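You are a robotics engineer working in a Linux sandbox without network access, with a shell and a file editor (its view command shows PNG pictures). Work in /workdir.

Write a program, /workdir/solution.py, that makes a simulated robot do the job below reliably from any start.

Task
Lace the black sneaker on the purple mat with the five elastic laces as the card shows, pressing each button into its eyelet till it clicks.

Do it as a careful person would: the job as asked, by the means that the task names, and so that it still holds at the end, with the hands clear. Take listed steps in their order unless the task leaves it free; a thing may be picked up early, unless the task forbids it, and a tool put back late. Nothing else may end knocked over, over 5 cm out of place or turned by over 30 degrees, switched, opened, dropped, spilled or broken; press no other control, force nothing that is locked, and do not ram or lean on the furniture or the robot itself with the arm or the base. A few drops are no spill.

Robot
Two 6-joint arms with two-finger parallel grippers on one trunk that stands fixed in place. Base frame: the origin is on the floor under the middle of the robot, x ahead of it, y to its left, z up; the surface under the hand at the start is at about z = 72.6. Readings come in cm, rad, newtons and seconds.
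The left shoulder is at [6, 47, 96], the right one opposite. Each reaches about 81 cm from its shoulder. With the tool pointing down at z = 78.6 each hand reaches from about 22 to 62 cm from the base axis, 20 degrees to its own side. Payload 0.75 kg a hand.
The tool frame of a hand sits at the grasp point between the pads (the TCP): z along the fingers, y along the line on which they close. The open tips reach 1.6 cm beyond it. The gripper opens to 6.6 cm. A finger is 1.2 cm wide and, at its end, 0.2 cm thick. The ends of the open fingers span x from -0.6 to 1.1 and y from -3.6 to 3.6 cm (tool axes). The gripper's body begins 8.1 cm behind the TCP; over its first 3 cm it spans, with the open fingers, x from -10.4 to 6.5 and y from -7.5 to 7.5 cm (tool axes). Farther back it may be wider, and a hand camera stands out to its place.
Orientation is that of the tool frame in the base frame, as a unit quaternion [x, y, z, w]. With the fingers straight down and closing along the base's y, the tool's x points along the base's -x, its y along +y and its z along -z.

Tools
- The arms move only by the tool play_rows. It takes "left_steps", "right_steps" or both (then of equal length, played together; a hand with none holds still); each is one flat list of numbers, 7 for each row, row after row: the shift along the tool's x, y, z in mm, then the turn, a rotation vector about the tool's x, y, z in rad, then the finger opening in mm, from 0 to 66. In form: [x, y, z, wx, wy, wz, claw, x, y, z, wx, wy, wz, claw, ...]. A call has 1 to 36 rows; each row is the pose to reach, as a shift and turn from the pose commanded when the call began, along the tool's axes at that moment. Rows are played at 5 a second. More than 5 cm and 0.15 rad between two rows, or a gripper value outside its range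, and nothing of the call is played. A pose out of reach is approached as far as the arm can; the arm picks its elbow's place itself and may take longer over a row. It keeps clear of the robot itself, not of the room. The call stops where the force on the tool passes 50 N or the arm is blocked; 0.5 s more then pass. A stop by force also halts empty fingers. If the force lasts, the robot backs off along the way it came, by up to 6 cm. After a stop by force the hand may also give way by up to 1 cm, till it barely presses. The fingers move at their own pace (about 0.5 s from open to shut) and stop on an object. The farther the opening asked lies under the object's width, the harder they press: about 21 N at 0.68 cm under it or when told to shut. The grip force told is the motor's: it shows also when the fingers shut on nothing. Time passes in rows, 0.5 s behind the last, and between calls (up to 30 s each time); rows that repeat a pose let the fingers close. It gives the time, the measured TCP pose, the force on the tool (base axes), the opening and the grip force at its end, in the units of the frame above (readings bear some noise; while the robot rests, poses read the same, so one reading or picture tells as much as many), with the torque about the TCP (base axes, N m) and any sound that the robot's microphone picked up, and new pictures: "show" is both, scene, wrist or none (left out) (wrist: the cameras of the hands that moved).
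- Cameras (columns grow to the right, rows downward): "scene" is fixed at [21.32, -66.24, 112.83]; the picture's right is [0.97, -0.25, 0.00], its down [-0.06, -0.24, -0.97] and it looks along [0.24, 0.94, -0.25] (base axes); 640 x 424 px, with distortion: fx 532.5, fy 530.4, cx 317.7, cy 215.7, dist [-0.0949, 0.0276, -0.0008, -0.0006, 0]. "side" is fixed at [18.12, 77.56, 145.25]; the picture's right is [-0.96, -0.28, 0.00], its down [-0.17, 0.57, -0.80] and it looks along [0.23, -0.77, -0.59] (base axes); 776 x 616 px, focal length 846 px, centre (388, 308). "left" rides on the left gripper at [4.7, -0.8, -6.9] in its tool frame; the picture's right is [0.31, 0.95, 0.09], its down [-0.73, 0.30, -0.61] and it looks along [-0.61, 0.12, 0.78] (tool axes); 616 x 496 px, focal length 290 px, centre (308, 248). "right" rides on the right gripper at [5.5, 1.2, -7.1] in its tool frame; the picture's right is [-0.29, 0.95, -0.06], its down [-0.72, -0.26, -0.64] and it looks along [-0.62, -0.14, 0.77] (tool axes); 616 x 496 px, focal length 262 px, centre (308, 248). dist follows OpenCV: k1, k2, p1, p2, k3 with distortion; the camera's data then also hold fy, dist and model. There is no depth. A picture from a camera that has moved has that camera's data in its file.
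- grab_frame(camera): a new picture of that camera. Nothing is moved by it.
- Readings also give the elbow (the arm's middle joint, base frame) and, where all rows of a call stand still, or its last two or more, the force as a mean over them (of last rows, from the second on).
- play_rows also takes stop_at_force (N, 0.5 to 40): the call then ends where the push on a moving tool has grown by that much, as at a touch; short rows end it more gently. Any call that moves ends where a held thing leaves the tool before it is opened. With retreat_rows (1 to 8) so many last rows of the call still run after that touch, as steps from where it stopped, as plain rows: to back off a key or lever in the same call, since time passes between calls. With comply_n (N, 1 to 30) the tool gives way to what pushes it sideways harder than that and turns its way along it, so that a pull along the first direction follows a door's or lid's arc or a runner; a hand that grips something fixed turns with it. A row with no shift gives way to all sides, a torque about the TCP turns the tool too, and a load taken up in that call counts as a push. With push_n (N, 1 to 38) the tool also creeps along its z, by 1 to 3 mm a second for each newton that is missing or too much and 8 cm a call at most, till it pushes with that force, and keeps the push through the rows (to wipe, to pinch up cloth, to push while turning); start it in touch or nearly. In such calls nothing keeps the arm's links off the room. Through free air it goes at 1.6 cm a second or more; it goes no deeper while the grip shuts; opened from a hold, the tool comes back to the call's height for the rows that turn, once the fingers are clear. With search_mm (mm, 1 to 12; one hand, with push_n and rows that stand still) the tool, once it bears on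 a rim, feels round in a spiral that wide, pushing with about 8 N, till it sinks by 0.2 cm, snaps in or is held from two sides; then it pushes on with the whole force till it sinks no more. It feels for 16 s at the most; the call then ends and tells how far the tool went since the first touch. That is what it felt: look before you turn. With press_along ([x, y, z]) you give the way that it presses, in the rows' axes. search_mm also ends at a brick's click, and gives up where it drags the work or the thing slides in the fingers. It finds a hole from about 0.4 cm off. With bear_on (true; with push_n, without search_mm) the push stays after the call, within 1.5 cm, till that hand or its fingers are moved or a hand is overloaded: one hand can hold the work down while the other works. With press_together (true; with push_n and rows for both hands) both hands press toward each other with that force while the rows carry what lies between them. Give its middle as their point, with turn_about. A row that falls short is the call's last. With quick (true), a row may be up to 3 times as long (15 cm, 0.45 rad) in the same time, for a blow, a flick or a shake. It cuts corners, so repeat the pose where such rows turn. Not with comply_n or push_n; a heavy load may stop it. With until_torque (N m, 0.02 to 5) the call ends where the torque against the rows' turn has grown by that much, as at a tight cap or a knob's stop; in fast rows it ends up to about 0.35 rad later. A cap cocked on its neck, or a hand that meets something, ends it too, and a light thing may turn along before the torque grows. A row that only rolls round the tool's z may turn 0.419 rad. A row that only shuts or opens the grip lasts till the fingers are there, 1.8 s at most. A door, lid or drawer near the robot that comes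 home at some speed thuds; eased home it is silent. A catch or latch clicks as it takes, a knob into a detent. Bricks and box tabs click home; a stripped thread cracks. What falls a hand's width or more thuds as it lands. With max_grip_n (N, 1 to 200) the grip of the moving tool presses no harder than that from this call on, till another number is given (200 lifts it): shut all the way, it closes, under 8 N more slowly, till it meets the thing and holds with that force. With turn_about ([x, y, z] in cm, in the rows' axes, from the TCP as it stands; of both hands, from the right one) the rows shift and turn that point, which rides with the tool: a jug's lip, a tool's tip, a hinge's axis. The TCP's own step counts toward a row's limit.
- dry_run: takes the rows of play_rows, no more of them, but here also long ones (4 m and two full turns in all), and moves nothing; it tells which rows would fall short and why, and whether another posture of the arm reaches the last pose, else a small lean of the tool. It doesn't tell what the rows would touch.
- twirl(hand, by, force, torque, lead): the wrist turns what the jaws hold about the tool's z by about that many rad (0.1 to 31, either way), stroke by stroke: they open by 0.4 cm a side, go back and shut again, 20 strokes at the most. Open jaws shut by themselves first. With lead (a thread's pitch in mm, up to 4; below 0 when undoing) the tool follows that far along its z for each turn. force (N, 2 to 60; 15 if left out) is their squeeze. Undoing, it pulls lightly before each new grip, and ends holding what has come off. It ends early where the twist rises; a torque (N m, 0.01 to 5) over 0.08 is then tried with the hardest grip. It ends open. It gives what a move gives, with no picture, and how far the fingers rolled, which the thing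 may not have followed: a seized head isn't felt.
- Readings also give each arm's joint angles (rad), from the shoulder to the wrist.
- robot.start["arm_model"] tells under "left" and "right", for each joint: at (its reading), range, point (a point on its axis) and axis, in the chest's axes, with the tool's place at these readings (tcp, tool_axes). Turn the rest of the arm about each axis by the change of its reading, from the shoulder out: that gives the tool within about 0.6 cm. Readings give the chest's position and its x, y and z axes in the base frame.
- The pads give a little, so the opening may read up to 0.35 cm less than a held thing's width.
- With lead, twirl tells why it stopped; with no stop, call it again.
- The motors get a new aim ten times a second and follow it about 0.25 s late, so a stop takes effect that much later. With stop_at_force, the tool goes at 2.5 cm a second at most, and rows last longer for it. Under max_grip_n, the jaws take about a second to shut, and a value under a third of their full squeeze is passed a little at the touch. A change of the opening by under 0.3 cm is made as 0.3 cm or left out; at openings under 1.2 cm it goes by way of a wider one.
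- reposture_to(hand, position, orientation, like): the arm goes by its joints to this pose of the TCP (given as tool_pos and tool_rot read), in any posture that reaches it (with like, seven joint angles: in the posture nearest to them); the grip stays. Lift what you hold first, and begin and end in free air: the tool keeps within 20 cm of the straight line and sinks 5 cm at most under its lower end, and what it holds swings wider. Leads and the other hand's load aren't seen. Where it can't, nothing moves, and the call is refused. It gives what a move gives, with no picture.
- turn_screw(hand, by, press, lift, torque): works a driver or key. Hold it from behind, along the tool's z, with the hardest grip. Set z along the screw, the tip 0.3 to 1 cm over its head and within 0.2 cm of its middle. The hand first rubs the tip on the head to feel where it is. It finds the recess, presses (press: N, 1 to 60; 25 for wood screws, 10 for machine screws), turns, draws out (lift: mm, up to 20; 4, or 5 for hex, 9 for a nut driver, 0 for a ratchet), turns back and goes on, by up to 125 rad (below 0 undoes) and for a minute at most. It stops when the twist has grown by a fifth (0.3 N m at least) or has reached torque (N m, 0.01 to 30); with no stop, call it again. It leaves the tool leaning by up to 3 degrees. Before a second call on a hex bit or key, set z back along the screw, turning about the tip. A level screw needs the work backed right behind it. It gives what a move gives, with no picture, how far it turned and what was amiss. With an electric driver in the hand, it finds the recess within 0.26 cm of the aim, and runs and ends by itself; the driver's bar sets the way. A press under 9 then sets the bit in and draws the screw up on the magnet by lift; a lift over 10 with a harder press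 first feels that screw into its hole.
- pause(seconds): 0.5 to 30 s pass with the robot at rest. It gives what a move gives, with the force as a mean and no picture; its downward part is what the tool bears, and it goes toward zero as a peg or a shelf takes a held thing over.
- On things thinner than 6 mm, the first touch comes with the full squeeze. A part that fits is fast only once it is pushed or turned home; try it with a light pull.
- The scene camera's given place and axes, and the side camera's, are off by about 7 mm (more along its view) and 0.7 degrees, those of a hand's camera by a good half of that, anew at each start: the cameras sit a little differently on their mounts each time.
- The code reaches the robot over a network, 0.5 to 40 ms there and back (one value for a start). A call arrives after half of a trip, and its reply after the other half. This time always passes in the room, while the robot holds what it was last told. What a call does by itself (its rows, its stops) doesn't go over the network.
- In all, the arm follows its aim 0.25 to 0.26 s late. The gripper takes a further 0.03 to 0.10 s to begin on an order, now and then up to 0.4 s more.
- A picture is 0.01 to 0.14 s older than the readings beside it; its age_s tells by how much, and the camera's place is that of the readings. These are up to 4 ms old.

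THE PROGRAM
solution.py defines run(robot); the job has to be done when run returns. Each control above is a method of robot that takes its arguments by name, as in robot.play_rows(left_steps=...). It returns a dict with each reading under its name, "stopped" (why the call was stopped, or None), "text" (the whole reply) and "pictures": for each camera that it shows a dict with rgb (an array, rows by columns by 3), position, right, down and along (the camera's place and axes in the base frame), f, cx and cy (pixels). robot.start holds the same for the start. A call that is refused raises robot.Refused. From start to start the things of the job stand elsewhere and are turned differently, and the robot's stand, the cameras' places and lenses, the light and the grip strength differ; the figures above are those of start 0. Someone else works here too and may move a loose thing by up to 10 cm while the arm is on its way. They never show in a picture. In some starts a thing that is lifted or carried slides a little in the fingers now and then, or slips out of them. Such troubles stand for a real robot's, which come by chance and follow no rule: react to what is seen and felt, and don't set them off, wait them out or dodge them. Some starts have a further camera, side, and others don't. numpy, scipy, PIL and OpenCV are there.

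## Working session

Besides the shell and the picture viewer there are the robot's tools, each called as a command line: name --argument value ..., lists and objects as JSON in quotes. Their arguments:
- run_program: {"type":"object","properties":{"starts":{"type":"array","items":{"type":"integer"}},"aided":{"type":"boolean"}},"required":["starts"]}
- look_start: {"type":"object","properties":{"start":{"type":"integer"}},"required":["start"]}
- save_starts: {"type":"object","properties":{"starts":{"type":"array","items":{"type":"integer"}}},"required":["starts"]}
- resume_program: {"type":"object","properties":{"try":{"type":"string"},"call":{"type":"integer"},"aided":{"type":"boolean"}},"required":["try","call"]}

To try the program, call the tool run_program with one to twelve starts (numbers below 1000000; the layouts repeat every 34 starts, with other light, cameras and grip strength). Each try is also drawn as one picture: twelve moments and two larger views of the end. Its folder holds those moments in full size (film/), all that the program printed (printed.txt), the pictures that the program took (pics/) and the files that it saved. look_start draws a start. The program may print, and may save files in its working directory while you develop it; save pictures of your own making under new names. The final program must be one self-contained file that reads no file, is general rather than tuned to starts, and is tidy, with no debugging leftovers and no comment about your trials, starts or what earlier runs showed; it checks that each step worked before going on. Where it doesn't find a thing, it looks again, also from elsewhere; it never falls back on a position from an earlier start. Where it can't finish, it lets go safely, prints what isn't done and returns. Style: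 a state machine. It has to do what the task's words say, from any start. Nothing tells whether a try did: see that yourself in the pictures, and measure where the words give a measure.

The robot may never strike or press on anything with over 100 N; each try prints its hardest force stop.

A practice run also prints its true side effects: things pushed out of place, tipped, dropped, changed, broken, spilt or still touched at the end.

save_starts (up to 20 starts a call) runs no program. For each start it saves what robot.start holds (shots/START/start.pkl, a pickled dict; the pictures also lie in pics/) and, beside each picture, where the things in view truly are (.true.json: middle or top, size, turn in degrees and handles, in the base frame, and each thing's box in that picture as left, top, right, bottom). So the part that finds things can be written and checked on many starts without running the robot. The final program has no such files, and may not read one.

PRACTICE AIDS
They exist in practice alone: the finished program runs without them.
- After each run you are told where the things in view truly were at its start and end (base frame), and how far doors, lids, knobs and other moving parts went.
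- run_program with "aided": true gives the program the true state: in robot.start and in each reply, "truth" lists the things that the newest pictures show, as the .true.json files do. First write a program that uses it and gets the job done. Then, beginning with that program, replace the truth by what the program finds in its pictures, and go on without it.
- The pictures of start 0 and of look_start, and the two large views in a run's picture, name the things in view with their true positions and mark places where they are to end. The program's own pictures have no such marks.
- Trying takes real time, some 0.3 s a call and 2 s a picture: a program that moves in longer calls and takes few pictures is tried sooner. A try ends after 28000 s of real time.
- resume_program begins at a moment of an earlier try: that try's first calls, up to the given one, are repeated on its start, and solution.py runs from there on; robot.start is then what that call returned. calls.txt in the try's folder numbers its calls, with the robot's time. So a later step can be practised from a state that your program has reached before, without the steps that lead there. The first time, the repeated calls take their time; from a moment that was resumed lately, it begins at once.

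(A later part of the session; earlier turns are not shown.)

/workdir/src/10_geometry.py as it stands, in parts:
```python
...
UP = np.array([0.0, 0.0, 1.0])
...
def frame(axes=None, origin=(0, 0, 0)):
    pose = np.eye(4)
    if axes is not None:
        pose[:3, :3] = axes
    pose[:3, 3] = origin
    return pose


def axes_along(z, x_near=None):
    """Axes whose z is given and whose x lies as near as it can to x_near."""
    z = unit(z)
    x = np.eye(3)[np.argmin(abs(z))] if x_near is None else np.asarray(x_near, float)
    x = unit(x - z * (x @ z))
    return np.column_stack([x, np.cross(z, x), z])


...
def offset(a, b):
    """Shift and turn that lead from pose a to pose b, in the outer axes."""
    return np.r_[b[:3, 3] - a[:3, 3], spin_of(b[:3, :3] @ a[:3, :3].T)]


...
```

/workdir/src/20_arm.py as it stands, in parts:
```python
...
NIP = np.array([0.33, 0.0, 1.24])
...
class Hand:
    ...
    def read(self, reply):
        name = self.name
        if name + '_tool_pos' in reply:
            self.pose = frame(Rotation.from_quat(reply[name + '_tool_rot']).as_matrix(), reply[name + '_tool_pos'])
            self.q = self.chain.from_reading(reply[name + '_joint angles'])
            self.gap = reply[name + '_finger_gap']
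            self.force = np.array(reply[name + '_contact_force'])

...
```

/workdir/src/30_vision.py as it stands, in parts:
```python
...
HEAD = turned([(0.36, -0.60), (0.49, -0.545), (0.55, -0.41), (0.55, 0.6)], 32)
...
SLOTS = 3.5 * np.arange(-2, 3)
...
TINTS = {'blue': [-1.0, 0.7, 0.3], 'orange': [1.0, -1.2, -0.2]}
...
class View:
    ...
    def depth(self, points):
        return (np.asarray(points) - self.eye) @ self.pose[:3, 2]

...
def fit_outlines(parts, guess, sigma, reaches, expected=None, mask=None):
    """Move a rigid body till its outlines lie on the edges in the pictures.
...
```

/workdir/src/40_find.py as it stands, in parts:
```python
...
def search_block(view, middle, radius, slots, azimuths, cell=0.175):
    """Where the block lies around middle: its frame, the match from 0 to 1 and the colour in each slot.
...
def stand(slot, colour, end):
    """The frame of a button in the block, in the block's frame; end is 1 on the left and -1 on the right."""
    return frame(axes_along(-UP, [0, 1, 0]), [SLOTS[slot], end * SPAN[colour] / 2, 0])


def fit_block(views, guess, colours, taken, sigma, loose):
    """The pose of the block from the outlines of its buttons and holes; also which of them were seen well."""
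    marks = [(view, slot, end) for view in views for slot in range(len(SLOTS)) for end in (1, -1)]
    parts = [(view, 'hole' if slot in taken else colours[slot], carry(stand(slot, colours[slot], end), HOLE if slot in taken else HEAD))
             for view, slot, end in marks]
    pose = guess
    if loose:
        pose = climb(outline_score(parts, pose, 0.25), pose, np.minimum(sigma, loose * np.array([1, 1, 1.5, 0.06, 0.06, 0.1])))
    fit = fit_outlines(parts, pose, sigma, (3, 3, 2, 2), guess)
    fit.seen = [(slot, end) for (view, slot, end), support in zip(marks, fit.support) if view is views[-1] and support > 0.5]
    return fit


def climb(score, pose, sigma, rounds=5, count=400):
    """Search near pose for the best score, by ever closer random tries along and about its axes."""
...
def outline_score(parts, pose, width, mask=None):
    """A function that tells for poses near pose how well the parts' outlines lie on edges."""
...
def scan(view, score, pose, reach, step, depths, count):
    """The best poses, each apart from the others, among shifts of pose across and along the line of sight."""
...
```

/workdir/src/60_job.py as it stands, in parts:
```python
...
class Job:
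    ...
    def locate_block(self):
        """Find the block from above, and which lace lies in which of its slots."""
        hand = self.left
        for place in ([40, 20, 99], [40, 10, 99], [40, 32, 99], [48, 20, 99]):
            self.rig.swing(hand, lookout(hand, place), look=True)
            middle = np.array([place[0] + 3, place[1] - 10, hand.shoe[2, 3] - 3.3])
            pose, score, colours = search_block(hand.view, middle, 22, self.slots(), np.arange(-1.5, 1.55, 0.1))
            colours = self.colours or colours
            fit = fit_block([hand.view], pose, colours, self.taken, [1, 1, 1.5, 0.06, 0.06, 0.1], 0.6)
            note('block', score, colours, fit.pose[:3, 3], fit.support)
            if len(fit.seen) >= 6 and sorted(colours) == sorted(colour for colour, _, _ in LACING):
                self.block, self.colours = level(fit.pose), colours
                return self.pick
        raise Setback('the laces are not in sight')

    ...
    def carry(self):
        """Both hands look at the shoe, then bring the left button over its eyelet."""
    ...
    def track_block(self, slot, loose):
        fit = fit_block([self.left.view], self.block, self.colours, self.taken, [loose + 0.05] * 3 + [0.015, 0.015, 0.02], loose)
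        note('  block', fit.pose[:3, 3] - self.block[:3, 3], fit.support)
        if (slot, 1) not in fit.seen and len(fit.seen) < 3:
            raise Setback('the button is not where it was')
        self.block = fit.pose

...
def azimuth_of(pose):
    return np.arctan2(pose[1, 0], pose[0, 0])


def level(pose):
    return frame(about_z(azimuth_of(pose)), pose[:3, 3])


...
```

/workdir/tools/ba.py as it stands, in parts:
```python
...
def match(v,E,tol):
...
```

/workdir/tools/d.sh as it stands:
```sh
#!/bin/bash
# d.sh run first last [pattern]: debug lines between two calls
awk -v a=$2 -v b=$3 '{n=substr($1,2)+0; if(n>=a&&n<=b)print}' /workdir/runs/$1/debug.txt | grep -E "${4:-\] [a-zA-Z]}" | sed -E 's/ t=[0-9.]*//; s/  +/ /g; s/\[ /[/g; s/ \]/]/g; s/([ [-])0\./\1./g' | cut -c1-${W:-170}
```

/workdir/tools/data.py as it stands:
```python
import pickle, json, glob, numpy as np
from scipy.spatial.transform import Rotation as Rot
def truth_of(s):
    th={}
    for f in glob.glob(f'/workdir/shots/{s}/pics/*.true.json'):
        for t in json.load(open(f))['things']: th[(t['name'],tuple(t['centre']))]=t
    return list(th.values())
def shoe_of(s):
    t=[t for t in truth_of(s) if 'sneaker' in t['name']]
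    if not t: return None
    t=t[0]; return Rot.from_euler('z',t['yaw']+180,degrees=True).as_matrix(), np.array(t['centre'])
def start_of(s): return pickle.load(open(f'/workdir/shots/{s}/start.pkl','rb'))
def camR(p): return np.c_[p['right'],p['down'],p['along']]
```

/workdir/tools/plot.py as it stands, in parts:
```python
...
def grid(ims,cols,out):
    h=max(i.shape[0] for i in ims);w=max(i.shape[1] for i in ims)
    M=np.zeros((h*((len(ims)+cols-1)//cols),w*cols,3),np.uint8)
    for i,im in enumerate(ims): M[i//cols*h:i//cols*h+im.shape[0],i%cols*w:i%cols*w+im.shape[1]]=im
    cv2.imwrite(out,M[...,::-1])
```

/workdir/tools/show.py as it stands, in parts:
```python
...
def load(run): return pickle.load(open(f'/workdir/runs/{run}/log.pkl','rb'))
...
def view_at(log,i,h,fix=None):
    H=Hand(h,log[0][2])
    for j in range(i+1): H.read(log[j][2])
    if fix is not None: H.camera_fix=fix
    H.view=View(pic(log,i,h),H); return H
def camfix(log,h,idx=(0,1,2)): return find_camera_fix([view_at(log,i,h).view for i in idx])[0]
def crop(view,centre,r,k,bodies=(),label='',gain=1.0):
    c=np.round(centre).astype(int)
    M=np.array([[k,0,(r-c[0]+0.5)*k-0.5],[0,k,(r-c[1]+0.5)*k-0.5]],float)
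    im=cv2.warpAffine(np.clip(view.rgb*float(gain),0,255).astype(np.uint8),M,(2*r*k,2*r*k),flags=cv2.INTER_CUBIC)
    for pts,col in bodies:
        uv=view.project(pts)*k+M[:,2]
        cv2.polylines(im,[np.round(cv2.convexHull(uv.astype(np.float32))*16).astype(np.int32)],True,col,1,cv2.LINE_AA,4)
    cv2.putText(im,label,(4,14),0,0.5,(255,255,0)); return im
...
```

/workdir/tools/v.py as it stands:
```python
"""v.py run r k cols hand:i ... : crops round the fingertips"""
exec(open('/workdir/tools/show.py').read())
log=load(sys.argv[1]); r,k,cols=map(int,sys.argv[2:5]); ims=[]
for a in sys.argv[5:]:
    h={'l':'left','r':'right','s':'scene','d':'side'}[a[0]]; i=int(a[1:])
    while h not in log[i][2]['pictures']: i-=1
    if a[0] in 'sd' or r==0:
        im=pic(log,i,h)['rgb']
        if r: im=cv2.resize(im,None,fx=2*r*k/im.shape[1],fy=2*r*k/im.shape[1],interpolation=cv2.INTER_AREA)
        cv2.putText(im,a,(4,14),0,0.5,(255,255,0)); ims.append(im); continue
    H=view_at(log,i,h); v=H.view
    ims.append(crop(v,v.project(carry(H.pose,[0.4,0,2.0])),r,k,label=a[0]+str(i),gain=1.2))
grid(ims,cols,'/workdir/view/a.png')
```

View /workdir/view/a.png

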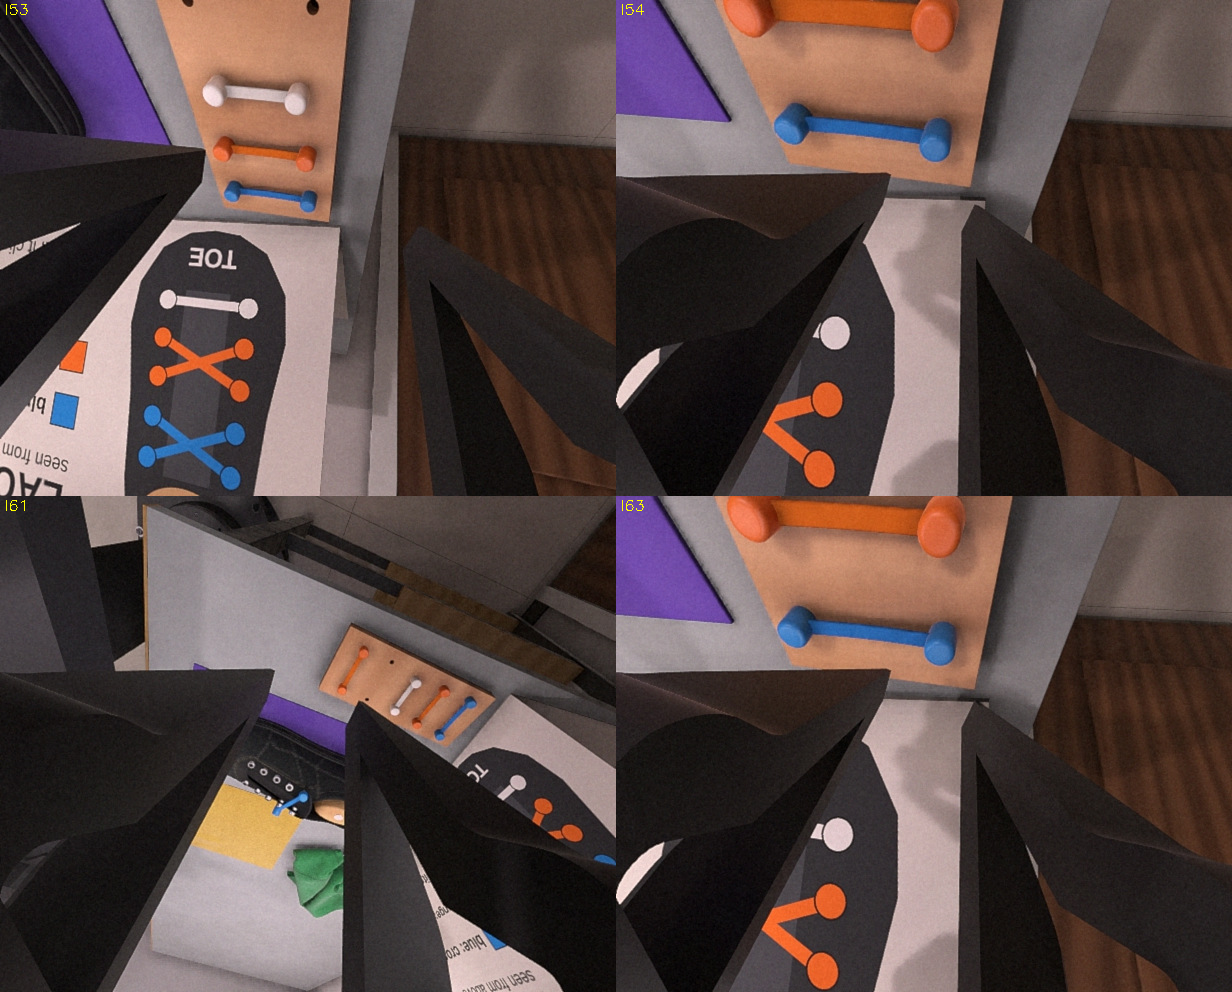

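```bash
cd /workdir; cat tools/lib.py; cat > /tmp/a.py <<'E'
exec(open('/workdir/tools/show.py').read())
log=load('017_start35'); fix=camfix(log,'left',(0,1))
cols=['orange','blue','white','orange','blue']
ims=[]
H=view_at(log,53,'left',fix); v=H.view
sl=[[None if k==1 else c] for k,c in enumerate(cols)]
pose=search_block(v,np.array([51.3,9,74.7]),5,sl,np.arange(-0.3,0.21,0.1))[0]
fit=fit_block([v],pose,cols,[1],[1,1,1.5,.06,.06,.1],0.6); print(fit.support)
B=lambda P:[(carry(P@stand(k,c,e),HEAD),(0,255,0)) for k,c in enumerate(cols) for e in (1,-1)]
ims.append(crop(v,[260,140],100,3,B(fit.pose)))
H=view_at(log,54,'left',fix); v=H.view
ims.append(crop(v,[230,100],150,2,B(fit.pose)))
f2=fit_block([v],fit.pose,cols,[1],[.55]*3+[.015,.015,.02],0.5); print(f2.support,offset(fit.pose,f2.pose))
ims.append(crop(v,[230,100],150,2,B(f2.pose)))
f2=fit_block([v],fit.pose,cols,[1],[.55]*3+[.05,.05,.05],0.5); print(f2.support,offset(fit.pose,f2.pose))
ims.append(crop(v,[230,100],150,2,B(f2.pose)))
grid(ims,2,'/workdir/view/a.png')
for t in log[53][2]['truth']: print(t)
E
python3 /tmp/a.py
```

```text
import sys,time; sys.path.insert(0,'/workdir/tools')
from data import *
exec(''.join(open(f).read() for f in sorted(glob.glob('/workdir/src/[1-9]*.py'))))
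np.set_printoptions(precision=3,suppress=True,linewidth=170)
note=lambda *a:None
[0.    0.    1.    1.    0.694 0.694 0.833 0.9   0.846 0.88 ]
[0.    0.    0.    0.    0.    0.    0.14  0.381 0.471 0.68 ] [-0.182 -0.391  0.062  0.037  0.031  0.02 ]
[0.    0.    0.    0.    0.    0.    0.1   0.405 0.431 0.62 ] [-0.176 -0.309  0.093  0.023  0.039  0.011]
{'name': 'white elastic lace', 'centre': [51.3, 9.9, 74.2], 'corners': [[51.0, 7.9, 74.2], [51.0, 7.9, 74.2], [51.7, 12.0, 74.2], [51.7, 12.0, 74.2]], 'top_z': 74.2}
{'name': 'white lace button', 'centre': [51.7, 12.0, 74.0], 'size': [1.1, 1.1, 1.9], 'yaw': -98.0, 'tilt': 0, 'foot_top_z': [73.0, 74.9]}
{'name': 'white lace button', 'centre': [51.0, 7.9, 74.0], 'size': [1.1, 1.1, 1.9], 'yaw': -98.0, 'tilt': 0, 'foot_top_z': [73.0, 74.9]}
{'name': 'orange elastic lace', 'centre': [44.4, 11.0, 74.2], 'corners': [[44.0, 8.4, 74.2], [44.0, 8.4, 74.2], [44.8, 13.5, 74.2], [44.8, 13.5, 74.2]], 'top_z': 74.2}
{'name': 'orange lace button', 'centre': [44.8, 13.5, 74.0], 'size': [1.1, 1.1, 1.9], 'yaw': -98.0, 'tilt': 0, 'foot_top_z': [73.0, 74.9]}
{'name': 'orange lace button', 'centre': [44.0, 8.4, 74.0], 'size': [1.1, 1.1, 1.9], 'yaw': -98.0, 'tilt': 0, 'foot_top_z': [73.0, 74.9]}
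{'name': 'orange elastic lace', 'centre': [54.8, 9.4, 74.2], 'corners': [[54.4, 6.9, 74.2], [54.4, 6.9, 74.2], [55.2, 12.0, 74.2], [55.2, 12.0, 74.2]], 'top_z': 74.2}
{'name': 'orange lace button', 'centre': [55.2, 12.0, 74.0], 'size': [1.1, 1.1, 1.9], 'yaw': -98.0, 'tilt': 0, 'foot_top_z': [73.0, 74.9]}
{'name': 'orange lace button', 'centre': [54.4, 6.9, 74.0], 'size': [1.1, 1.1, 1.9], 'yaw': -98.0, 'tilt': 0, 'foot_top_z': [73.0, 74.9]}
{'name': 'blue elastic lace', 'centre': [58.3, 8.9, 74.2], 'corners': [[57.9, 6.2, 74.2], [57.9, 6.2, 74.2], [58.7, 11.6, 74.2], [58.7, 11.6, 74.2]], 'top_z': 74.2}
{'name': 'blue lace button', 'centre': [58.7, 11.6, 74.0], 'size': [1.1, 1.1, 1.9], 'yaw': -98.0, 'tilt': 0, 'foot_top_z': [73.0, 74.9]}
{'name': 'blue lace button', 'centre': [57.9, 6.2, 74.0], 'size': [1.1, 1.1, 1.9], 'yaw': -98.0, 'tilt': 0, 'foot_top_z': [73.0, 74.9]}
{'name': 'blue elastic lace', 'centre': [42.0, -6.0, 81.6], 'corners': [[40.7, -8.5, 81.4], [40.7, -8.5, 81.4], [43.3, -3.5, 81.9], [43.3, -3.5, 81.9]], 'top_z': 81.9}
{'name': 'blue lace button', 'centre': [43.3, -3.6, 81.7], 'size': [1.1, 1.1, 1.9], 'yaw': -41.0, 'tilt': 32, 'foot_top_z': [80.5, 82.9]}
{'name': 'blue lace button', 'centre': [40.7, -8.4, 81.1], 'size': [1.1, 1.1, 1.9], 'yaw': -4.0, 'tilt': 33, 'foot_top_z': [80.0, 82.3]}
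{'name': 'lace block', 'centre': [51.3, 9.9, 72.9], 'size': [8.4, 19.0, 1.6], 'yaw': -98.0, 'tilt': 0, 'foot_top_z': [72.1, 73.7]}
```

View /workdir/view/a.png

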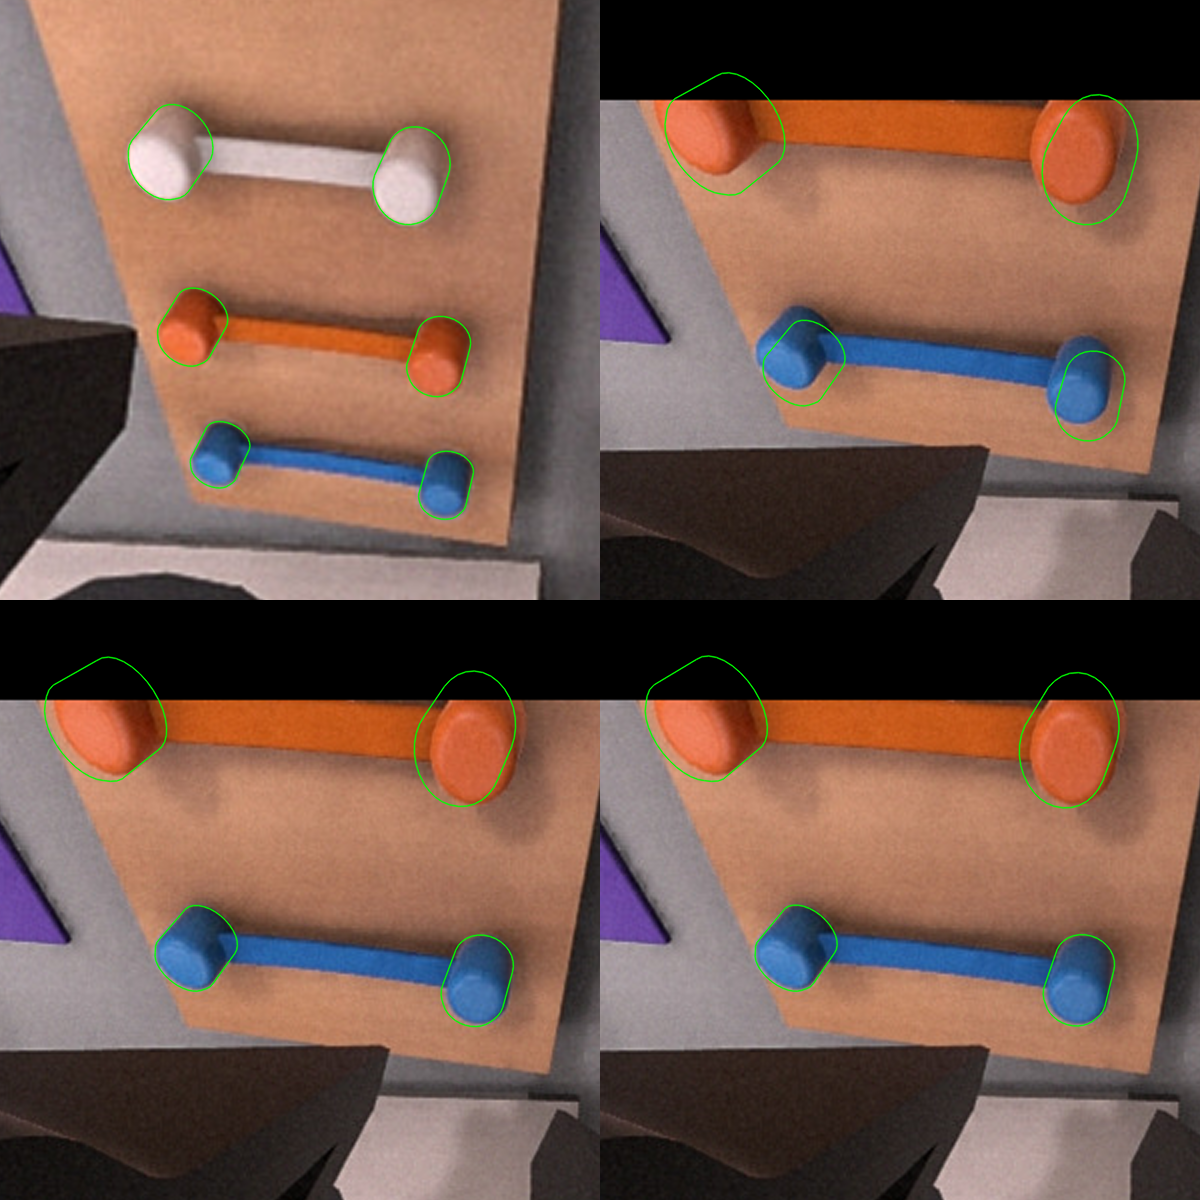

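```bash
cd /workdir; cat >> /tmp/a.py <<'E'
parts=[(v,c,carry(stand(k,c,e),HEAD)) for k,c in enumerate(cols) for e in (1,-1) if k!=1]
for sg in ([.55]*3+[.015,.015,.02],[.55]*3+[.05,.05,.05]):
  for reaches in ((3,3,2,2),(8,6,4,3,2,2),(12,10,8,6,6,4,4,3,2,2)):
    f=fit_outlines(parts,f2.pose,sg,reaches,fit.pose); print(f.support,offset(fit.pose@stand(4,'blue',1),f.pose@stand(4,'blue',1)))
print(v.f, {k:x for k,x in log[54][2]['pictures']['left'].items() if k!='rgb'})
ims[2]=crop(v,[230,100],150,2,B(f.pose)); grid(ims[2:],2,'/workdir/view/a.png')
E
python3 /tmp/a.py | tail -8
```

```text
{'name': 'lace block', 'centre': [51.3, 9.9, 72.9], 'size': [8.4, 19.0, 1.6], 'yaw': -98.0, 'tilt': 0, 'foot_top_z': [72.1, 73.7]}
[0.    0.    0.    0.    0.18  0.357 0.451 0.608] [-0.183 -0.223 -0.195  0.008  0.039  0.005]
[0.    0.    0.    0.    0.653 0.821 0.68  0.68 ] [-0.135 -0.229 -0.265 -0.005  0.002 -0.005]
[0.    0.    0.    0.    0.653 0.8   0.7   0.68 ] [-0.134 -0.229 -0.266 -0.006  0.001 -0.005]
[0.    0.    0.    0.    0.176 0.381 0.451 0.647] [-0.186 -0.223 -0.192  0.011  0.044  0.005]
[0.    0.    0.    0.    0.653 0.821 0.68  0.68 ] [-0.134 -0.229 -0.267 -0.005  0.002 -0.005]
[0.    0.    0.    0.    0.653 0.8   0.7   0.68 ] [-0.133 -0.23  -0.268 -0.006  0.001 -0.005]
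290.5 {'position': array([51.63, 13.83, 83.71]), 'right': array([ 0.085,  0.969, -0.231]), 'down': array([0.578, 0.141, 0.804]), 'along': array([ 0.812, -0.202, -0.548]), 'f': 290.5, 'cx': 308.0, 'cy': 248.0, 'age_s': 0.1}
```

```bash
cd /workdir; python3 - <<'E'
import re
p='src/40_find.py'; s=open(p).read()
old=s[s.index("    pose = guess\n    if loose:\n        pose = climb(outline_score(parts, pose, 0.25)"):s.index("    fit.seen = [(slot, end)")]
new='''    depth = np.median(np.maximum(views[-1].depth(carry(guess, SLOTS[:, None] * [1, 0, 0])), 8))
    reaches = np.maximum(np.array([0.25, 0.18, 0.12, 0.08, 0, 0]) * views[-1].f / depth, [3, 3, 3, 2, 2, 2])
    starts = [guess, climb(outline_score(parts, guess, 0.25), guess, np.minimum(sigma, [0.6, 0.6, 0.9, 0.035, 0.035, 0.06]))]
    fit = max((fit_outlines(parts, pose, sigma, reaches, guess) for pose in starts), key=lambda f: f.support.sum())
'''
s=s.replace(old,new).replace("def fit_block(views, guess, colours, taken, sigma, loose):","def fit_block(views, guess, colours, taken, sigma):")
open(p,'w').write(s)
p='src/60_job.py'; s=open(p).read()
s=s.replace("0.06, 0.06, 0.1], 0.6)","0.06, 0.06, 0.1])").replace("[0.015, 0.015, 0.02], loose)","[0.015, 0.015, 0.02])")
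open(p,'w').write(s)
E
cat > tools/t_pick.py <<'E'
"""replay the block fits of the logs"""
exec(open('/workdir/tools/show.py').read())
import re
cols=['orange','blue','white','orange','blue']
for run in sys.argv[1:]:
    log=load(run); fix=camfix(log,'left',(0,1)); taken=[]; order=[1,4,0,3,2]; print('==',run); n=0
    for l in open(f'/workdir/runs/{run}/debug.txt'):
        m=re.match(r'\[(\d+) t=\S+\] (.*)',l)
        if not m: continue
        i=int(m[1]); t=m[2]
        if t.startswith('block '):
            v=view_at(log,i,'left',fix).view; c=[float(x) for x in re.findall(r'\[([-\d. ]*)\]',t)[0].split()]
            sl=[[None if k in taken else c] for k,c in enumerate(cols)]
            P=search_block(v,np.array(c),3,sl,np.arange(-.6,.6,.1))[0]; f=fit_block([v],P,cols,taken,[1,1,1.5,.06,.06,.1]); P=level(f.pose); print('\nlocate',len(f.seen),end='')
        elif t.startswith('find block'):
            n+=1
            if n>7: break
            v=view_at(log,i,'left',fix).view; sl=[[None if k in taken else c] for k,c in enumerate(cols)]
            p=search_block(v,P[:3,3],5,sl,azimuth_of(P)+np.arange(-.2,.21,.1))[0]
            f=max((fit_block([v],g,cols,taken,[1,1,1.5,.06,.06,.1]) for g in (p,P)),key=lambda f:f.support.sum()); P=f.pose; loose=.5
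            print('\n',i,'slot',order[len(taken)],'seen',len(f.seen),end=' | ')
        elif t.startswith('  block'):
            v=view_at(log,i,'left',fix).view; slot=order[len(taken)]
            f=fit_block([v],P,cols,taken,[loose+.05]*3+[.015,.015,.02]); loose=.25
            d=offset(P@stand(slot,cols[slot],1),f.pose@stand(slot,cols[slot],1))[:3]; P=f.pose
            print('%d %.2f d%.2f'%(len(f.seen),f.support[2*slot],np.linalg.norm(d)),end=' | ')
        elif t.startswith('grasped left') and loose==.25: taken.append(order[len(taken)]); loose=0
    print()
E
python3 tools/t_pick.py 017_start35 017_start45 017_start38 017_start36
```

```text
== 017_start35

locate 10
 6 slot 1 seen 8 | 7 0.68 d0.28 | 8 0.69 d0.11 | 8 0.76 d0.05 | 7 0.70 d0.02 | 
 53 slot 4 seen 8 | 4 0.70 d0.38 | 
locate 10
 62 slot 4 seen 6 | 4 0.64 d0.04 | 
locate 10
 71 slot 4 seen 6 | 4 0.65 d0.04 | 
locate 9
 80 slot 4 seen 6 | 4 0.70 d0.03 | 
locate 10
 89 slot 4 seen 6 | 4 0.62 d0.09 | 
locate 10
 98 slot 4 seen 6 | 4 0.70 d0.10 | 
locate 9
== 017_start45

locate 10
 6 slot 1 seen 10 | 8 0.76 d0.03 | 7 0.76 d0.07 | 6 0.77 d0.04 | 6 0.75 d0.02 | 
 69 slot 4 seen 10 | 4 0.80 d0.24 | 6 0.80 d0.07 | 6 0.77 d0.05 | 6 0.73 d0.04 | 4 0.73 d0.03 | 
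locate 10
 82 slot 4 seen 8 | 6 0.65 d0.19 | 6 0.69 d0.02 | 6 0.68 d0.02 | 5 0.65 d0.04 | 
locate 9
 94 slot 4 seen 7 | 6 0.75 d0.21 | 6 0.80 d0.02 | 6 0.81 d0.03 | 4 0.47 d0.03 | 
locate 8
 106 slot 4 seen 8 | 5 0.85 d0.30 | 6 0.71 d0.13 | 6 0.83 d0.02 | 5 0.71 d0.02 | 5 0.56 d0.04 | 
 185 slot 0 seen 9 | 6 0.85 d0.01 | 5 0.91 d0.04 | 4 0.90 d0.02 | 4 0.92 d0.07 | 4 0.94 d0.07 | 
 242 slot 3 seen 10 | 6 0.78 d0.11 | 6 0.87 d0.04 | 5 0.77 d0.03 | 6 0.85 d0.07 | 
== 017_start38

locate 10
 9 slot 1 seen 10 | 7 0.73 d0.73 | 6 0.73 d0.06 | 6 0.78 d0.10 | 4 0.46 d0.05 | 
locate 10
 21 slot 1 seen 8 | 5 0.68 d0.70 | 4 0.71 d0.12 | 5 0.65 d0.08 | 4 0.69 d0.04 | 
 91 slot 4 seen 7 | 4 0.73 d0.83 | 4 0.66 d0.11 | 4 0.74 d0.05 | 4 0.73 d0.04 | 
== 017_start36

locate 10
 6 slot 1 seen 10 | 7 0.78 d0.18 | 7 0.81 d0.12 | 7 0.78 d0.06 | 6 0.78 d0.06 | 7 0.57 d0.02 | 
 81 slot 4 seen 8 | 4 0.80 d0.46 | 5 0.72 d0.18 | 5 0.66 d0.07 | 4 0.71 d0.07 | 
 144 slot 0 seen 10 | 8 0.89 d0.32 | 7 0.92 d0.16 | 7 0.92 d0.04 | 6 0.90 d0.03 | 6 0.92 d0.07 | 
```

```bash
cd /workdir; tools/d.sh 017_start36 150 190 'hang|grasp|SETB|held' | head -40; python3 tools/v.py 017_start36 110 2 3 r154 r155 r156 r157 r183 r185
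```

```text
[150] grasped left .96 [.38 -. 1.27] [. 21.92 .]
[150] held left .96 [.38 .03 1.29] 18.076 [.79 .03 2.53] [.94 .]
[154] hang [-.38 .59 .69] [1.11 -.52 5.2] [.72]
[155] hang [-. .06 -.19] [.54 -.16 1.52] [.48]
[156] hang [.06 -.35 -.27] [.39 -.1 .41] [.42]
[157] hang [. -.01 -.04] [-.16 -.14 -.06] [.38]
[157] SETBACK the hanging button is not in sight
[163] hang [-1.18 1.92 .41] [.11 -1.01 6.26] [.71]
[164] hang [.12 .2 -.22] [.05 .28 1.46] [.52]
[165] hang [.21 -.46 -.48] [.47 .27 -.21] [.38]
[165] SETBACK the hanging button is not in sight
[171] hang [-1.33 2.29 .73] [-.36 -.97 6.77] [.66]
[172] hang [-.11 .11 -.05] [.06 .16 1.31] [.4]
[173] hang [.26 -.17 -.4] [.41 .16 .38] [.35]
[173] SETBACK the hanging button is not in sight
[179] hang [-1.17 2. .34] [-.21 -.86 6.29] [.64]
[180] hang [.04 .25 -.03] [.08 .36 1.7] [.52]
[181] hang [-.06 .01 -.09] [.3 -.22 .72] [.48]
[182] hang [.14 -.16 -.23] [.07 -. -.25] [.5]
[183] hang [.09 -.19 -.12] [-.1 -.08 -.48] [.52]
[184] hang [-.09 .16 .18] [.02 -.05 .19] [.4]
[185] grasped right .72 [.37 -. 1.51] [. 21.26 .]
[185] held right .72 [.35 -.06 1.49] 21.643 [.83 -.06 2.69] [.19 .6]
[187] SETBACK a button has left the fingers
```

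View /workdir/view/a.png

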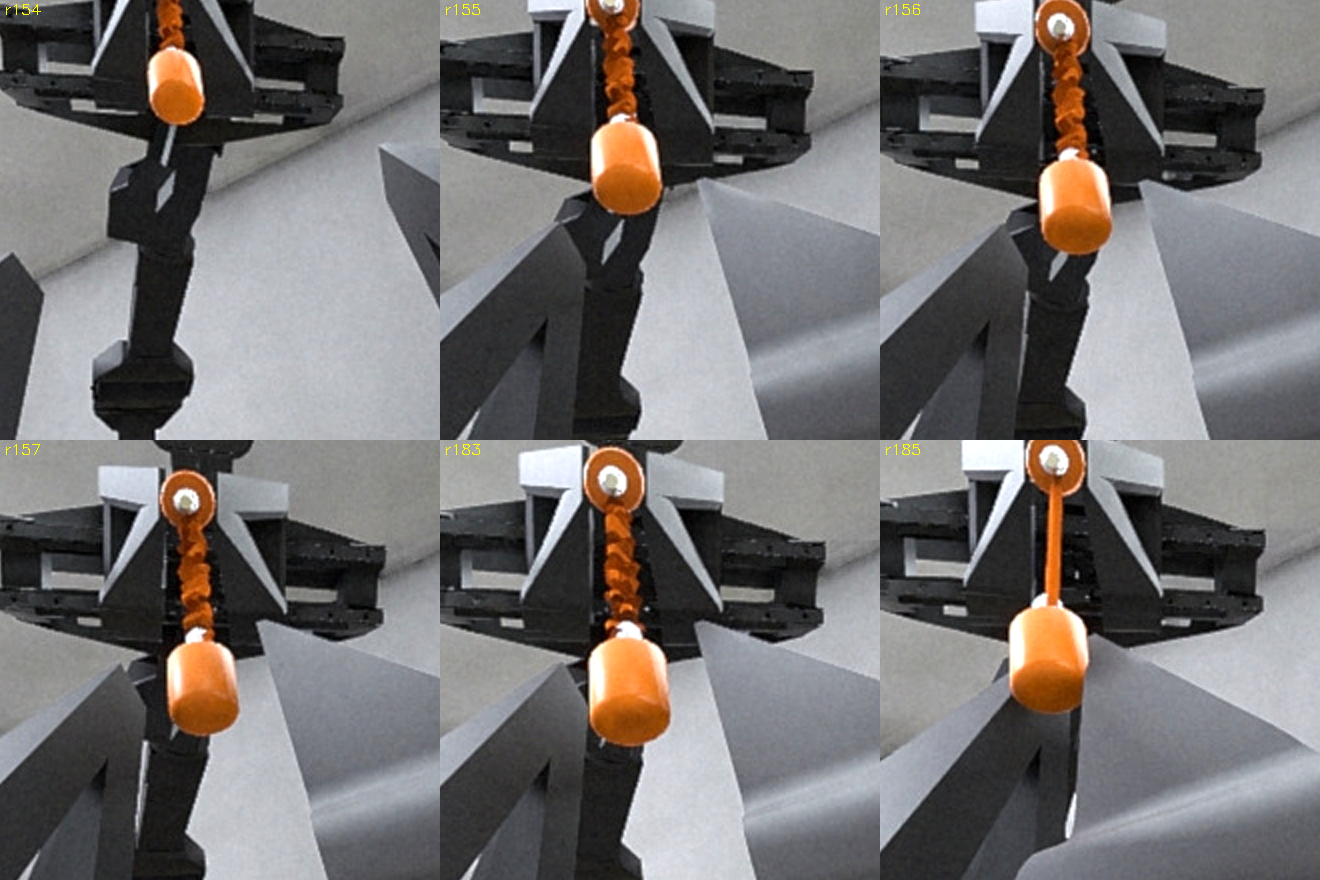

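```bash
cd /workdir; cat > tools/t_hang.py <<'E'
"""replay the hanging fits of the logs"""
exec(open('/workdir/tools/show.py').read())
import re,os
def episodes(run):
    f=f'/tmp/hang_{run}.pkl'
    if os.path.exists(f): return pickle.load(open(f,'rb'))
    log=load(run); fix={h:camfix(log,h,(0,1)) for h in ('left','right')}; out=[]; ep=None
    for l in open(f'/workdir/runs/{run}/debug.txt'):
        m=re.match(r'\[(\d+) t=\S+\] (.*)',l)
        if not m: continue
        i=int(m[1]); t=m[2]
        if t.startswith('STATE catch'): ep=[]; out.append(ep)
        elif t.startswith('hang'):
            h=[k for k in log[i][2]['pictures']][0]; H=view_at(log,i,h,fix[h])
            B=[x for x in log[i][2]['truth'] if 'button' in x['name']]; b=min(B,key=lambda x:np.linalg.norm(x['centre']-carry(H.pose,NIP)))
            ep.append((i,H.view,np.array(b['centre'])-0.35*UP,b['name'].split()[0],b['tilt']))
    out=[e for e in out if e]; pickle.dump(out,open(f,'wb')); return out
RUNS=['016_start2','016_start9']+['017_start%d'%n for n in (35,36,38,41,45,63)]
def test(fn,runs=RUNS,verbose=False):
    for run in runs:
        S={};
        for ep in episodes(run):
            E=[];sup=[]
            for j,(i,v,T,c,tilt) in enumerate(ep):
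                v.layers={}
                if j==0: P=frame(axes_along(UP,[0.17,-1,0]),T+[0.5,-0.6,0.7])
                f=fn(v,c,P,2.8 if j==0 else 0.6); P=frame(P[:3,:3],f.pose[:3,3]); E.append((P[:3,3]-T)@axes_along(P[:3,3]-v.eye,UP)); sup.append(f.support[0])
            if verbose: print(run,ep[0][0],c,[e[4] for e in ep],np.round(sup,2),np.round(np.array(E)[:,2],2))
            S.setdefault(c,[]).extend(zip(sup[1:],E[1:]))
        print(run,*[f"{c} n{len(x)} sup {np.mean([a for a,b in x]):.2f}/{min(a for a,b in x):.2f} z {np.mean([b[2] for a,b in x]):.2f} sd {np.std([b for a,b in x],axis=0).round(2)} |" for c,x in S.items()])
if __name__=='__main__':
    test(fit_hanging)
    def alt(view,colour,guess,reach):
        parts=[(view,'any',HEAD)]
        poses=scan(view,outline_score([(view,'any' if colour=='white' else colour,HEAD)],guess,0.15),guess,reach,0.1,reach*np.array([-0.5,0,0.5]),6)
        fits=[fit_outlines(parts,pose,[1,1,1,0.05,0.05,0.01],(4,3,2,2,1.5)) for pose in poses]
        return max(fits,key=lambda fit:fit.support[0]-0.1*np.sum((fit.pose[:3,3]-guess[:3,3])**2)/reach**2)
    TINTS['orange']=[1,-0.2,-0.8]
    print('R-B'); test(fit_hanging)
    print('any'); test(alt)
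E
time python3 tools/t_hang.py
```

```text
Traceback (most recent call last):
  File "/workdir/tools/t_hang.py", line 32, in <module>
    test(fit_hanging)
    ~~~~^^^^^^^^^^^^^
  File "/workdir/tools/t_hang.py", line 22, in test
    for ep in episodes(run):
              ~~~~~~~~^^^^^
  File "/workdir/tools/t_hang.py", line 16, in episodes
    ep.append((i,H.view,np.array(b['centre'])-0.35*UP,b['name'].split()[0],b['tilt']))
    ^^^^^^^^^
AttributeError: 'NoneType' object has no attribute 'append'

real	0m0.757s
user	0m0.902s
sys	0m0.056s
```

```bash
cd /workdir; grep STATE runs/016_start2/debug.txt | head -8; sed -i "s/if t.startswith('STATE catch'): ep/if t.startswith('STATE'): ep/" tools/t_hang.py; time python3 tools/t_hang.py
```

```text
[0 t=0.0] STATE survey
[2 t=9.4] STATE choose
[2 t=9.4] STATE pick
[11 t=25.7] STATE hand_over
[21 t=52.0] STATE carry
[23 t=57.7] STATE press
016_start2 blue n4 sup 0.97/0.93 z 0.37 sd [0.02 0.01 0.18] |
016_start9 blue n9 sup 0.99/0.96 z -0.95 sd [0.08 0.06 0.05] | orange n8 sup 0.76/0.58 z -0.69 sd [0.04 0.08 0.23] | white n3 sup 0.96/0.93 z -1.05 sd [0.06 0.05 0.02] |
017_start35 blue n3 sup 1.00/1.00 z 1.77 sd [0.12 0.04 0.07] |
017_start36 blue n9 sup 0.84/0.79 z 0.56 sd [0.04 0.02 0.06] | orange n45 sup 0.46/0.27 z 1.93 sd [0.13 0.13 0.46] |
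017_start38 blue n8 sup 0.99/0.98 z -0.07 sd [0.02 0.02 0.04] |
017_start41 blue n8 sup 0.99/0.98 z 0.46 sd [0.03 0.02 0.07] | orange n15 sup 0.62/0.50 z 1.95 sd [0.11 0.04 0.81] |
017_start45 blue n9 sup 0.99/0.96 z 0.49 sd [0.02 0.06 0.05] | orange n9 sup 0.82/0.76 z 0.77 sd [0.02 0.03 0.04] | white n3 sup 0.90/0.85 z 0.20 sd [0.02 0.01 0.09] |
017_start63 blue n7 sup 0.86/0.80 z 0.24 sd [0.02 0.02 0.06] | orange n7 sup 0.75/0.56 z 0.31 sd [0.04 0.08 0.36] | white n4 sup 0.90/0.81 z -0.40 sd [0.02 0.02 0.19] |
R-B
016_start2 blue n4 sup 0.97/0.93 z 0.37 sd [0.02 0.01 0.18] |
016_start9 blue n9 sup 0.99/0.96 z -0.95 sd [0.08 0.06 0.05] | orange n8 sup 0.99/0.98 z -0.98 sd [0.05 0.07 0.06] | white n3 sup 0.96/0.93 z -1.05 sd [0.06 0.05 0.02] |
017_start35 blue n3 sup 1.00/1.00 z 1.77 sd [0.12 0.04 0.07] |
017_start36 blue n9 sup 0.84/0.79 z 0.56 sd [0.04 0.02 0.06] | orange n45 sup 0.75/0.29 z 0.61 sd [0.05 0.08 0.18] |
017_start38 blue n8 sup 0.99/0.98 z -0.07 sd [0.02 0.02 0.04] |
017_start41 blue n8 sup 0.99/0.98 z 0.46 sd [0.03 0.02 0.07] | orange n15 sup 0.97/0.90 z 0.33 sd [0.04 0.02 0.08] |
017_start45 blue n9 sup 0.99/0.96 z 0.49 sd [0.02 0.06 0.05] | orange n9 sup 0.99/0.97 z 0.44 sd [0.02 0.03 0.07] | white n3 sup 0.90/0.85 z 0.20 sd [0.02 0.01 0.09] |
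017_start63 blue n7 sup 0.86/0.80 z 0.24 sd [0.02 0.02 0.06] | orange n7 sup 0.94/0.89 z -0.01 sd [0.01 0.02 0.11] | white n4 sup 0.90/0.81 z -0.40 sd [0.02 0.02 0.19] |
any
016_start2 blue n4 sup 0.93/0.88 z 0.22 sd [0.02 0.01 0.19] |
016_start9 blue n9 sup 0.93/0.87 z -1.08 sd [0.08 0.06 0.04] | orange n8 sup 0.94/0.90 z -1.07 sd [0.05 0.07 0.04] | white n3 sup 0.96/0.93 z -1.05 sd [0.06 0.05 0.02] |
017_start35 blue n3 sup 0.92/0.89 z 1.67 sd [0.12 0.04 0.11] |
017_start36 blue n9 sup 0.90/0.85 z 0.33 sd [0.03 0.02 0.13] | orange n45 sup 0.87/0.30 z 0.32 sd [0.05 0.07 0.15] |
017_start38 blue n8 sup 0.93/0.90 z -0.18 sd [0.02 0.02 0.06] |
017_start41 blue n8 sup 0.87/0.77 z 0.32 sd [0.03 0.02 0.16] | orange n15 sup 0.86/0.76 z 0.26 sd [0.04 0.02 0.1 ] |
017_start45 blue n9 sup 0.95/0.91 z 0.42 sd [0.02 0.06 0.07] | orange n9 sup 0.97/0.94 z 0.40 sd [0.02 0.03 0.07] | white n3 sup 0.90/0.85 z 0.20 sd [0.02 0.01 0.09] |
017_start63 blue n7 sup 0.83/0.77 z -0.15 sd [0.04 0.01 0.15] | orange n7 sup 0.87/0.85 z -0.15 sd [0.01 0.01 0.05] | white n4 sup 0.90/0.81 z -0.40 sd [0.02 0.02 0.19] |
real	0m22.688s
user	0m21.948s
sys	0m0.903s
```

```bash
cd /workdir; cat > /tmp/a.py <<'E'
__name__='x'
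exec(open('/workdir/tools/t_hang.py').read())
def alt(view,colour,guess,reach):
    parts=[(view,layer,HEAD) for layer in (['any'] if colour=='white' else [colour,'any'])]
    poses=scan(view,outline_score(parts[:1],guess,0.15),guess,reach,0.1,reach*np.array([-0.5,0,0.5]),6)
    fits=[fit_outlines(parts,pose,[1,1,1,0.05,0.05,0.01],(4,3,2,2,1.5)) for pose in poses]
    f=max(fits,key=lambda fit:fit.support.mean()-0.1*np.sum((fit.pose[:3,3]-guess[:3,3])**2)/reach**2); f.support=[f.support.max()]; return f
TINTS['orange']=[1,-0.2,-0.8]
test(alt,['017_start36'],True)
test(alt)
TINTS['orange']=[1,0,-1];TINTS['blue']=[-1,0.3,0.7]
test(fit_hanging)
E
python3 /tmp/a.py; cat tools/t_held.py
```

```text
017_start36 16 blue [180, 180, 180, 180, 180] [0.87 0.9  0.98 0.85 0.94] [0.14 0.22 0.36 0.58 0.52]
017_start36 90 blue [180, 180, 180, 180, 180, 180] [1.   0.94 0.9  0.92 0.85 0.89] [-0.12  0.21  0.3   0.51  0.51  0.49]
017_start36 154 orange [180, 180, 180, 180] [1.   0.94 0.93 0.95] [-0.06  0.17  0.37  0.46]
017_start36 163 orange [180, 180, 180] [0.92 0.91 0.89] [0.06 0.41 0.48]
017_start36 171 orange [179, 134, 156] [0.92 0.36 0.86] [0.08 0.82 0.53]
017_start36 179 orange [179, 176, 180, 179, 179, 179] [0.9  0.87 0.89 0.91 0.92 0.92] [-0.11  0.42  0.41  0.48  0.55  0.52]
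017_start36 193 orange [180, 180] [0.98 0.95] [-0.07  0.31]
017_start36 200 orange [180, 179, 180, 180, 180, 180] [0.95 0.89 0.9  0.94 0.95 0.89] [-0.12  0.29  0.4   0.46  0.43  0.41]
017_start36 212 orange [180, 180, 180] [0.95 0.89 0.89] [0.15 0.31 0.44]
017_start36 220 orange [179, 179, 179] [0.87 0.82 0.89] [-0.03  0.44  0.46]
017_start36 228 orange [179, 179, 179, 179, 179, 179] [0.97 0.89 0.86 0.94 0.94 0.89] [-0.15  0.32  0.43  0.46  0.43  0.44]
017_start36 240 orange [180, 175, 173] [0.97 0.87 0.8 ] [-0.02  0.35  0.52]
017_start36 248 orange [180, 180, 180, 180, 180, 180] [0.97 0.88 0.9  0.94 0.91 0.89] [-0.04  0.31  0.5   0.56  0.5   0.43]
017_start36 397 orange [179, 179, 179] [1.   0.94 0.84] [-0.21  0.26  0.39]
017_start36 405 orange [180, 180, 180] [0.94 0.85 0.95] [0.09 0.23 0.42]
017_start36 413 orange [180, 152] [0.94 0.38] [0.03 0.59]
017_start36 420 orange [179, 158] [0.97 0.61] [0.01 0.58]
017_start36 427 orange [180, 180, 180, 180, 180, 180] [1.   0.93 0.87 0.91 0.87 0.89] [0.   0.3  0.42 0.49 0.44 0.48]
017_start36 blue n9 sup 0.91/0.85 z 0.41 sd [0.03 0.02 0.13] | orange n45 sup 0.87/0.36 z 0.43 sd [0.04 0.07 0.11] |
016_start2 blue n4 sup 0.98/0.96 z 0.28 sd [0.02 0.01 0.17] |
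016_start9 blue n9 sup 0.99/0.94 z -1.01 sd [0.08 0.06 0.03] | orange n8 sup 0.99/0.97 z -1.02 sd [0.05 0.07 0.05] | white n3 sup 0.96/0.93 z -1.05 sd [0.06 0.05 0.02] |
017_start35 blue n3 sup 1.00/1.00 z 1.73 sd [0.12 0.04 0.08] |
017_start36 blue n9 sup 0.91/0.85 z 0.41 sd [0.03 0.02 0.13] | orange n45 sup 0.87/0.36 z 0.43 sd [0.04 0.07 0.11] |
017_start38 blue n8 sup 0.99/0.95 z -0.13 sd [0.02 0.02 0.06] |
017_start41 blue n8 sup 0.97/0.90 z 0.40 sd [0.02 0.02 0.11] | orange n15 sup 0.95/0.86 z 0.29 sd [0.04 0.02 0.1 ] |
017_start45 blue n9 sup 0.99/0.96 z 0.45 sd [0.02 0.06 0.07] | orange n9 sup 0.99/0.98 z 0.40 sd [0.02 0.03 0.08] | white n3 sup 0.90/0.85 z 0.20 sd [0.02 0.01 0.09] |
017_start63 blue n7 sup 0.84/0.82 z 0.08 sd [0.03 0.02 0.09] | orange n7 sup 0.92/0.84 z -0.10 sd [0.01 0.01 0.09] | white n4 sup 0.90/0.81 z -0.40 sd [0.02 0.02 0.19] |
016_start2 blue n4 sup 0.97/0.93 z 0.34 sd [0.02 0.01 0.16] |
016_start9 blue n9 sup 1.00/0.98 z -0.98 sd [0.08 0.06 0.04] | orange n8 sup 0.99/0.98 z -0.97 sd [0.05 0.07 0.06] | white n3 sup 0.96/0.93 z -1.05 sd [0.06 0.05 0.02] |
017_start35 blue n3 sup 0.99/0.98 z 1.75 sd [0.12 0.04 0.08] |
017_start36 blue n9 sup 0.85/0.81 z 0.56 sd [0.04 0.02 0.06] | orange n45 sup 0.75/0.31 z 0.64 sd [0.06 0.07 0.18] |
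017_start38 blue n8 sup 1.00/0.98 z -0.10 sd [0.01 0.02 0.03] |
017_start41 blue n8 sup 0.99/0.90 z 0.41 sd [0.03 0.01 0.07] | orange n15 sup 0.97/0.88 z 0.34 sd [0.04 0.02 0.07] |
017_start45 blue n9 sup 0.99/0.96 z 0.47 sd [0.02 0.06 0.04] | orange n9 sup 0.99/0.97 z 0.45 sd [0.02 0.03 0.06] | white n3 sup 0.90/0.85 z 0.20 sd [0.02 0.01 0.09] |
017_start63 blue n7 sup 0.89/0.85 z 0.17 sd [0.02 0.02 0.09] | orange n7 sup 0.92/0.84 z 0.00 sd [0.01 0.02 0.1 ] | white n4 sup 0.90/0.81 z -0.40 sd [0.02 0.02 0.19] |
exec(open('/workdir/tools/show.py').read())
import re
def periods(run):
    """(hand, colour, first held pose, [call indices with pictures while held])"""
    log=load(run); out=[]; cols=iter([c for c,_,_ in LACING for _ in (0,1)])
    for l in open(f'/workdir/runs/{run}/debug.txt'):
        m=re.match(r'\[(\d+) t=\S+\] (picked|caught) \S+ \[(.*?)\] \[(.*?)\]',l)
        if m:
            i=int(m[1]); h='left' if m[2]=='picked' else 'right'; a=np.radians(float(m[4].split()[1]))
            lean=min((0.38,0.5,0.62),key=lambda x:abs(x-a)) if h=='left' else 0.38
            held=frame(about_y(a),grip_frame(lean)[:3,3]+np.array(m[3].split(),float)); idx=[]
            for j in range(i,len(log)):
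                if log[j][2].get(h+'_finger_gap',1)>1.5: break
                if h in log[j][2]['pictures']: idx.append(j)
            out.append((h,next(cols),held,idx))
    return log,out
if __name__=='__main__':
    log,P=periods('016_start9'); fix={'left':camfix(log,'left',(0,1,2,3)),'right':camfix(log,'right',(0,1))}
    for h,c,held,idx in P:
        row=[]
        for j in idx:
            v=view_at(log,j,h,fix[h]).view; f=fit_held(v,c,held,0.3); e=v.in_hand().eye
            tip=carry(f.pose,STUD_END); ac=unit(np.cross(carry(held,STUD_END)-e,[0,1,0]))
            row.append(f'{-(tip-carry(held,STUD_END))@ac*100:.0f}/{np.degrees(spin_of(f.pose[:3,:3])[1]):.0f}')
        print(h[0],c,f'{np.degrees(spin_of(held[:3,:3])[1]):.0f}',' '.join(row))
```

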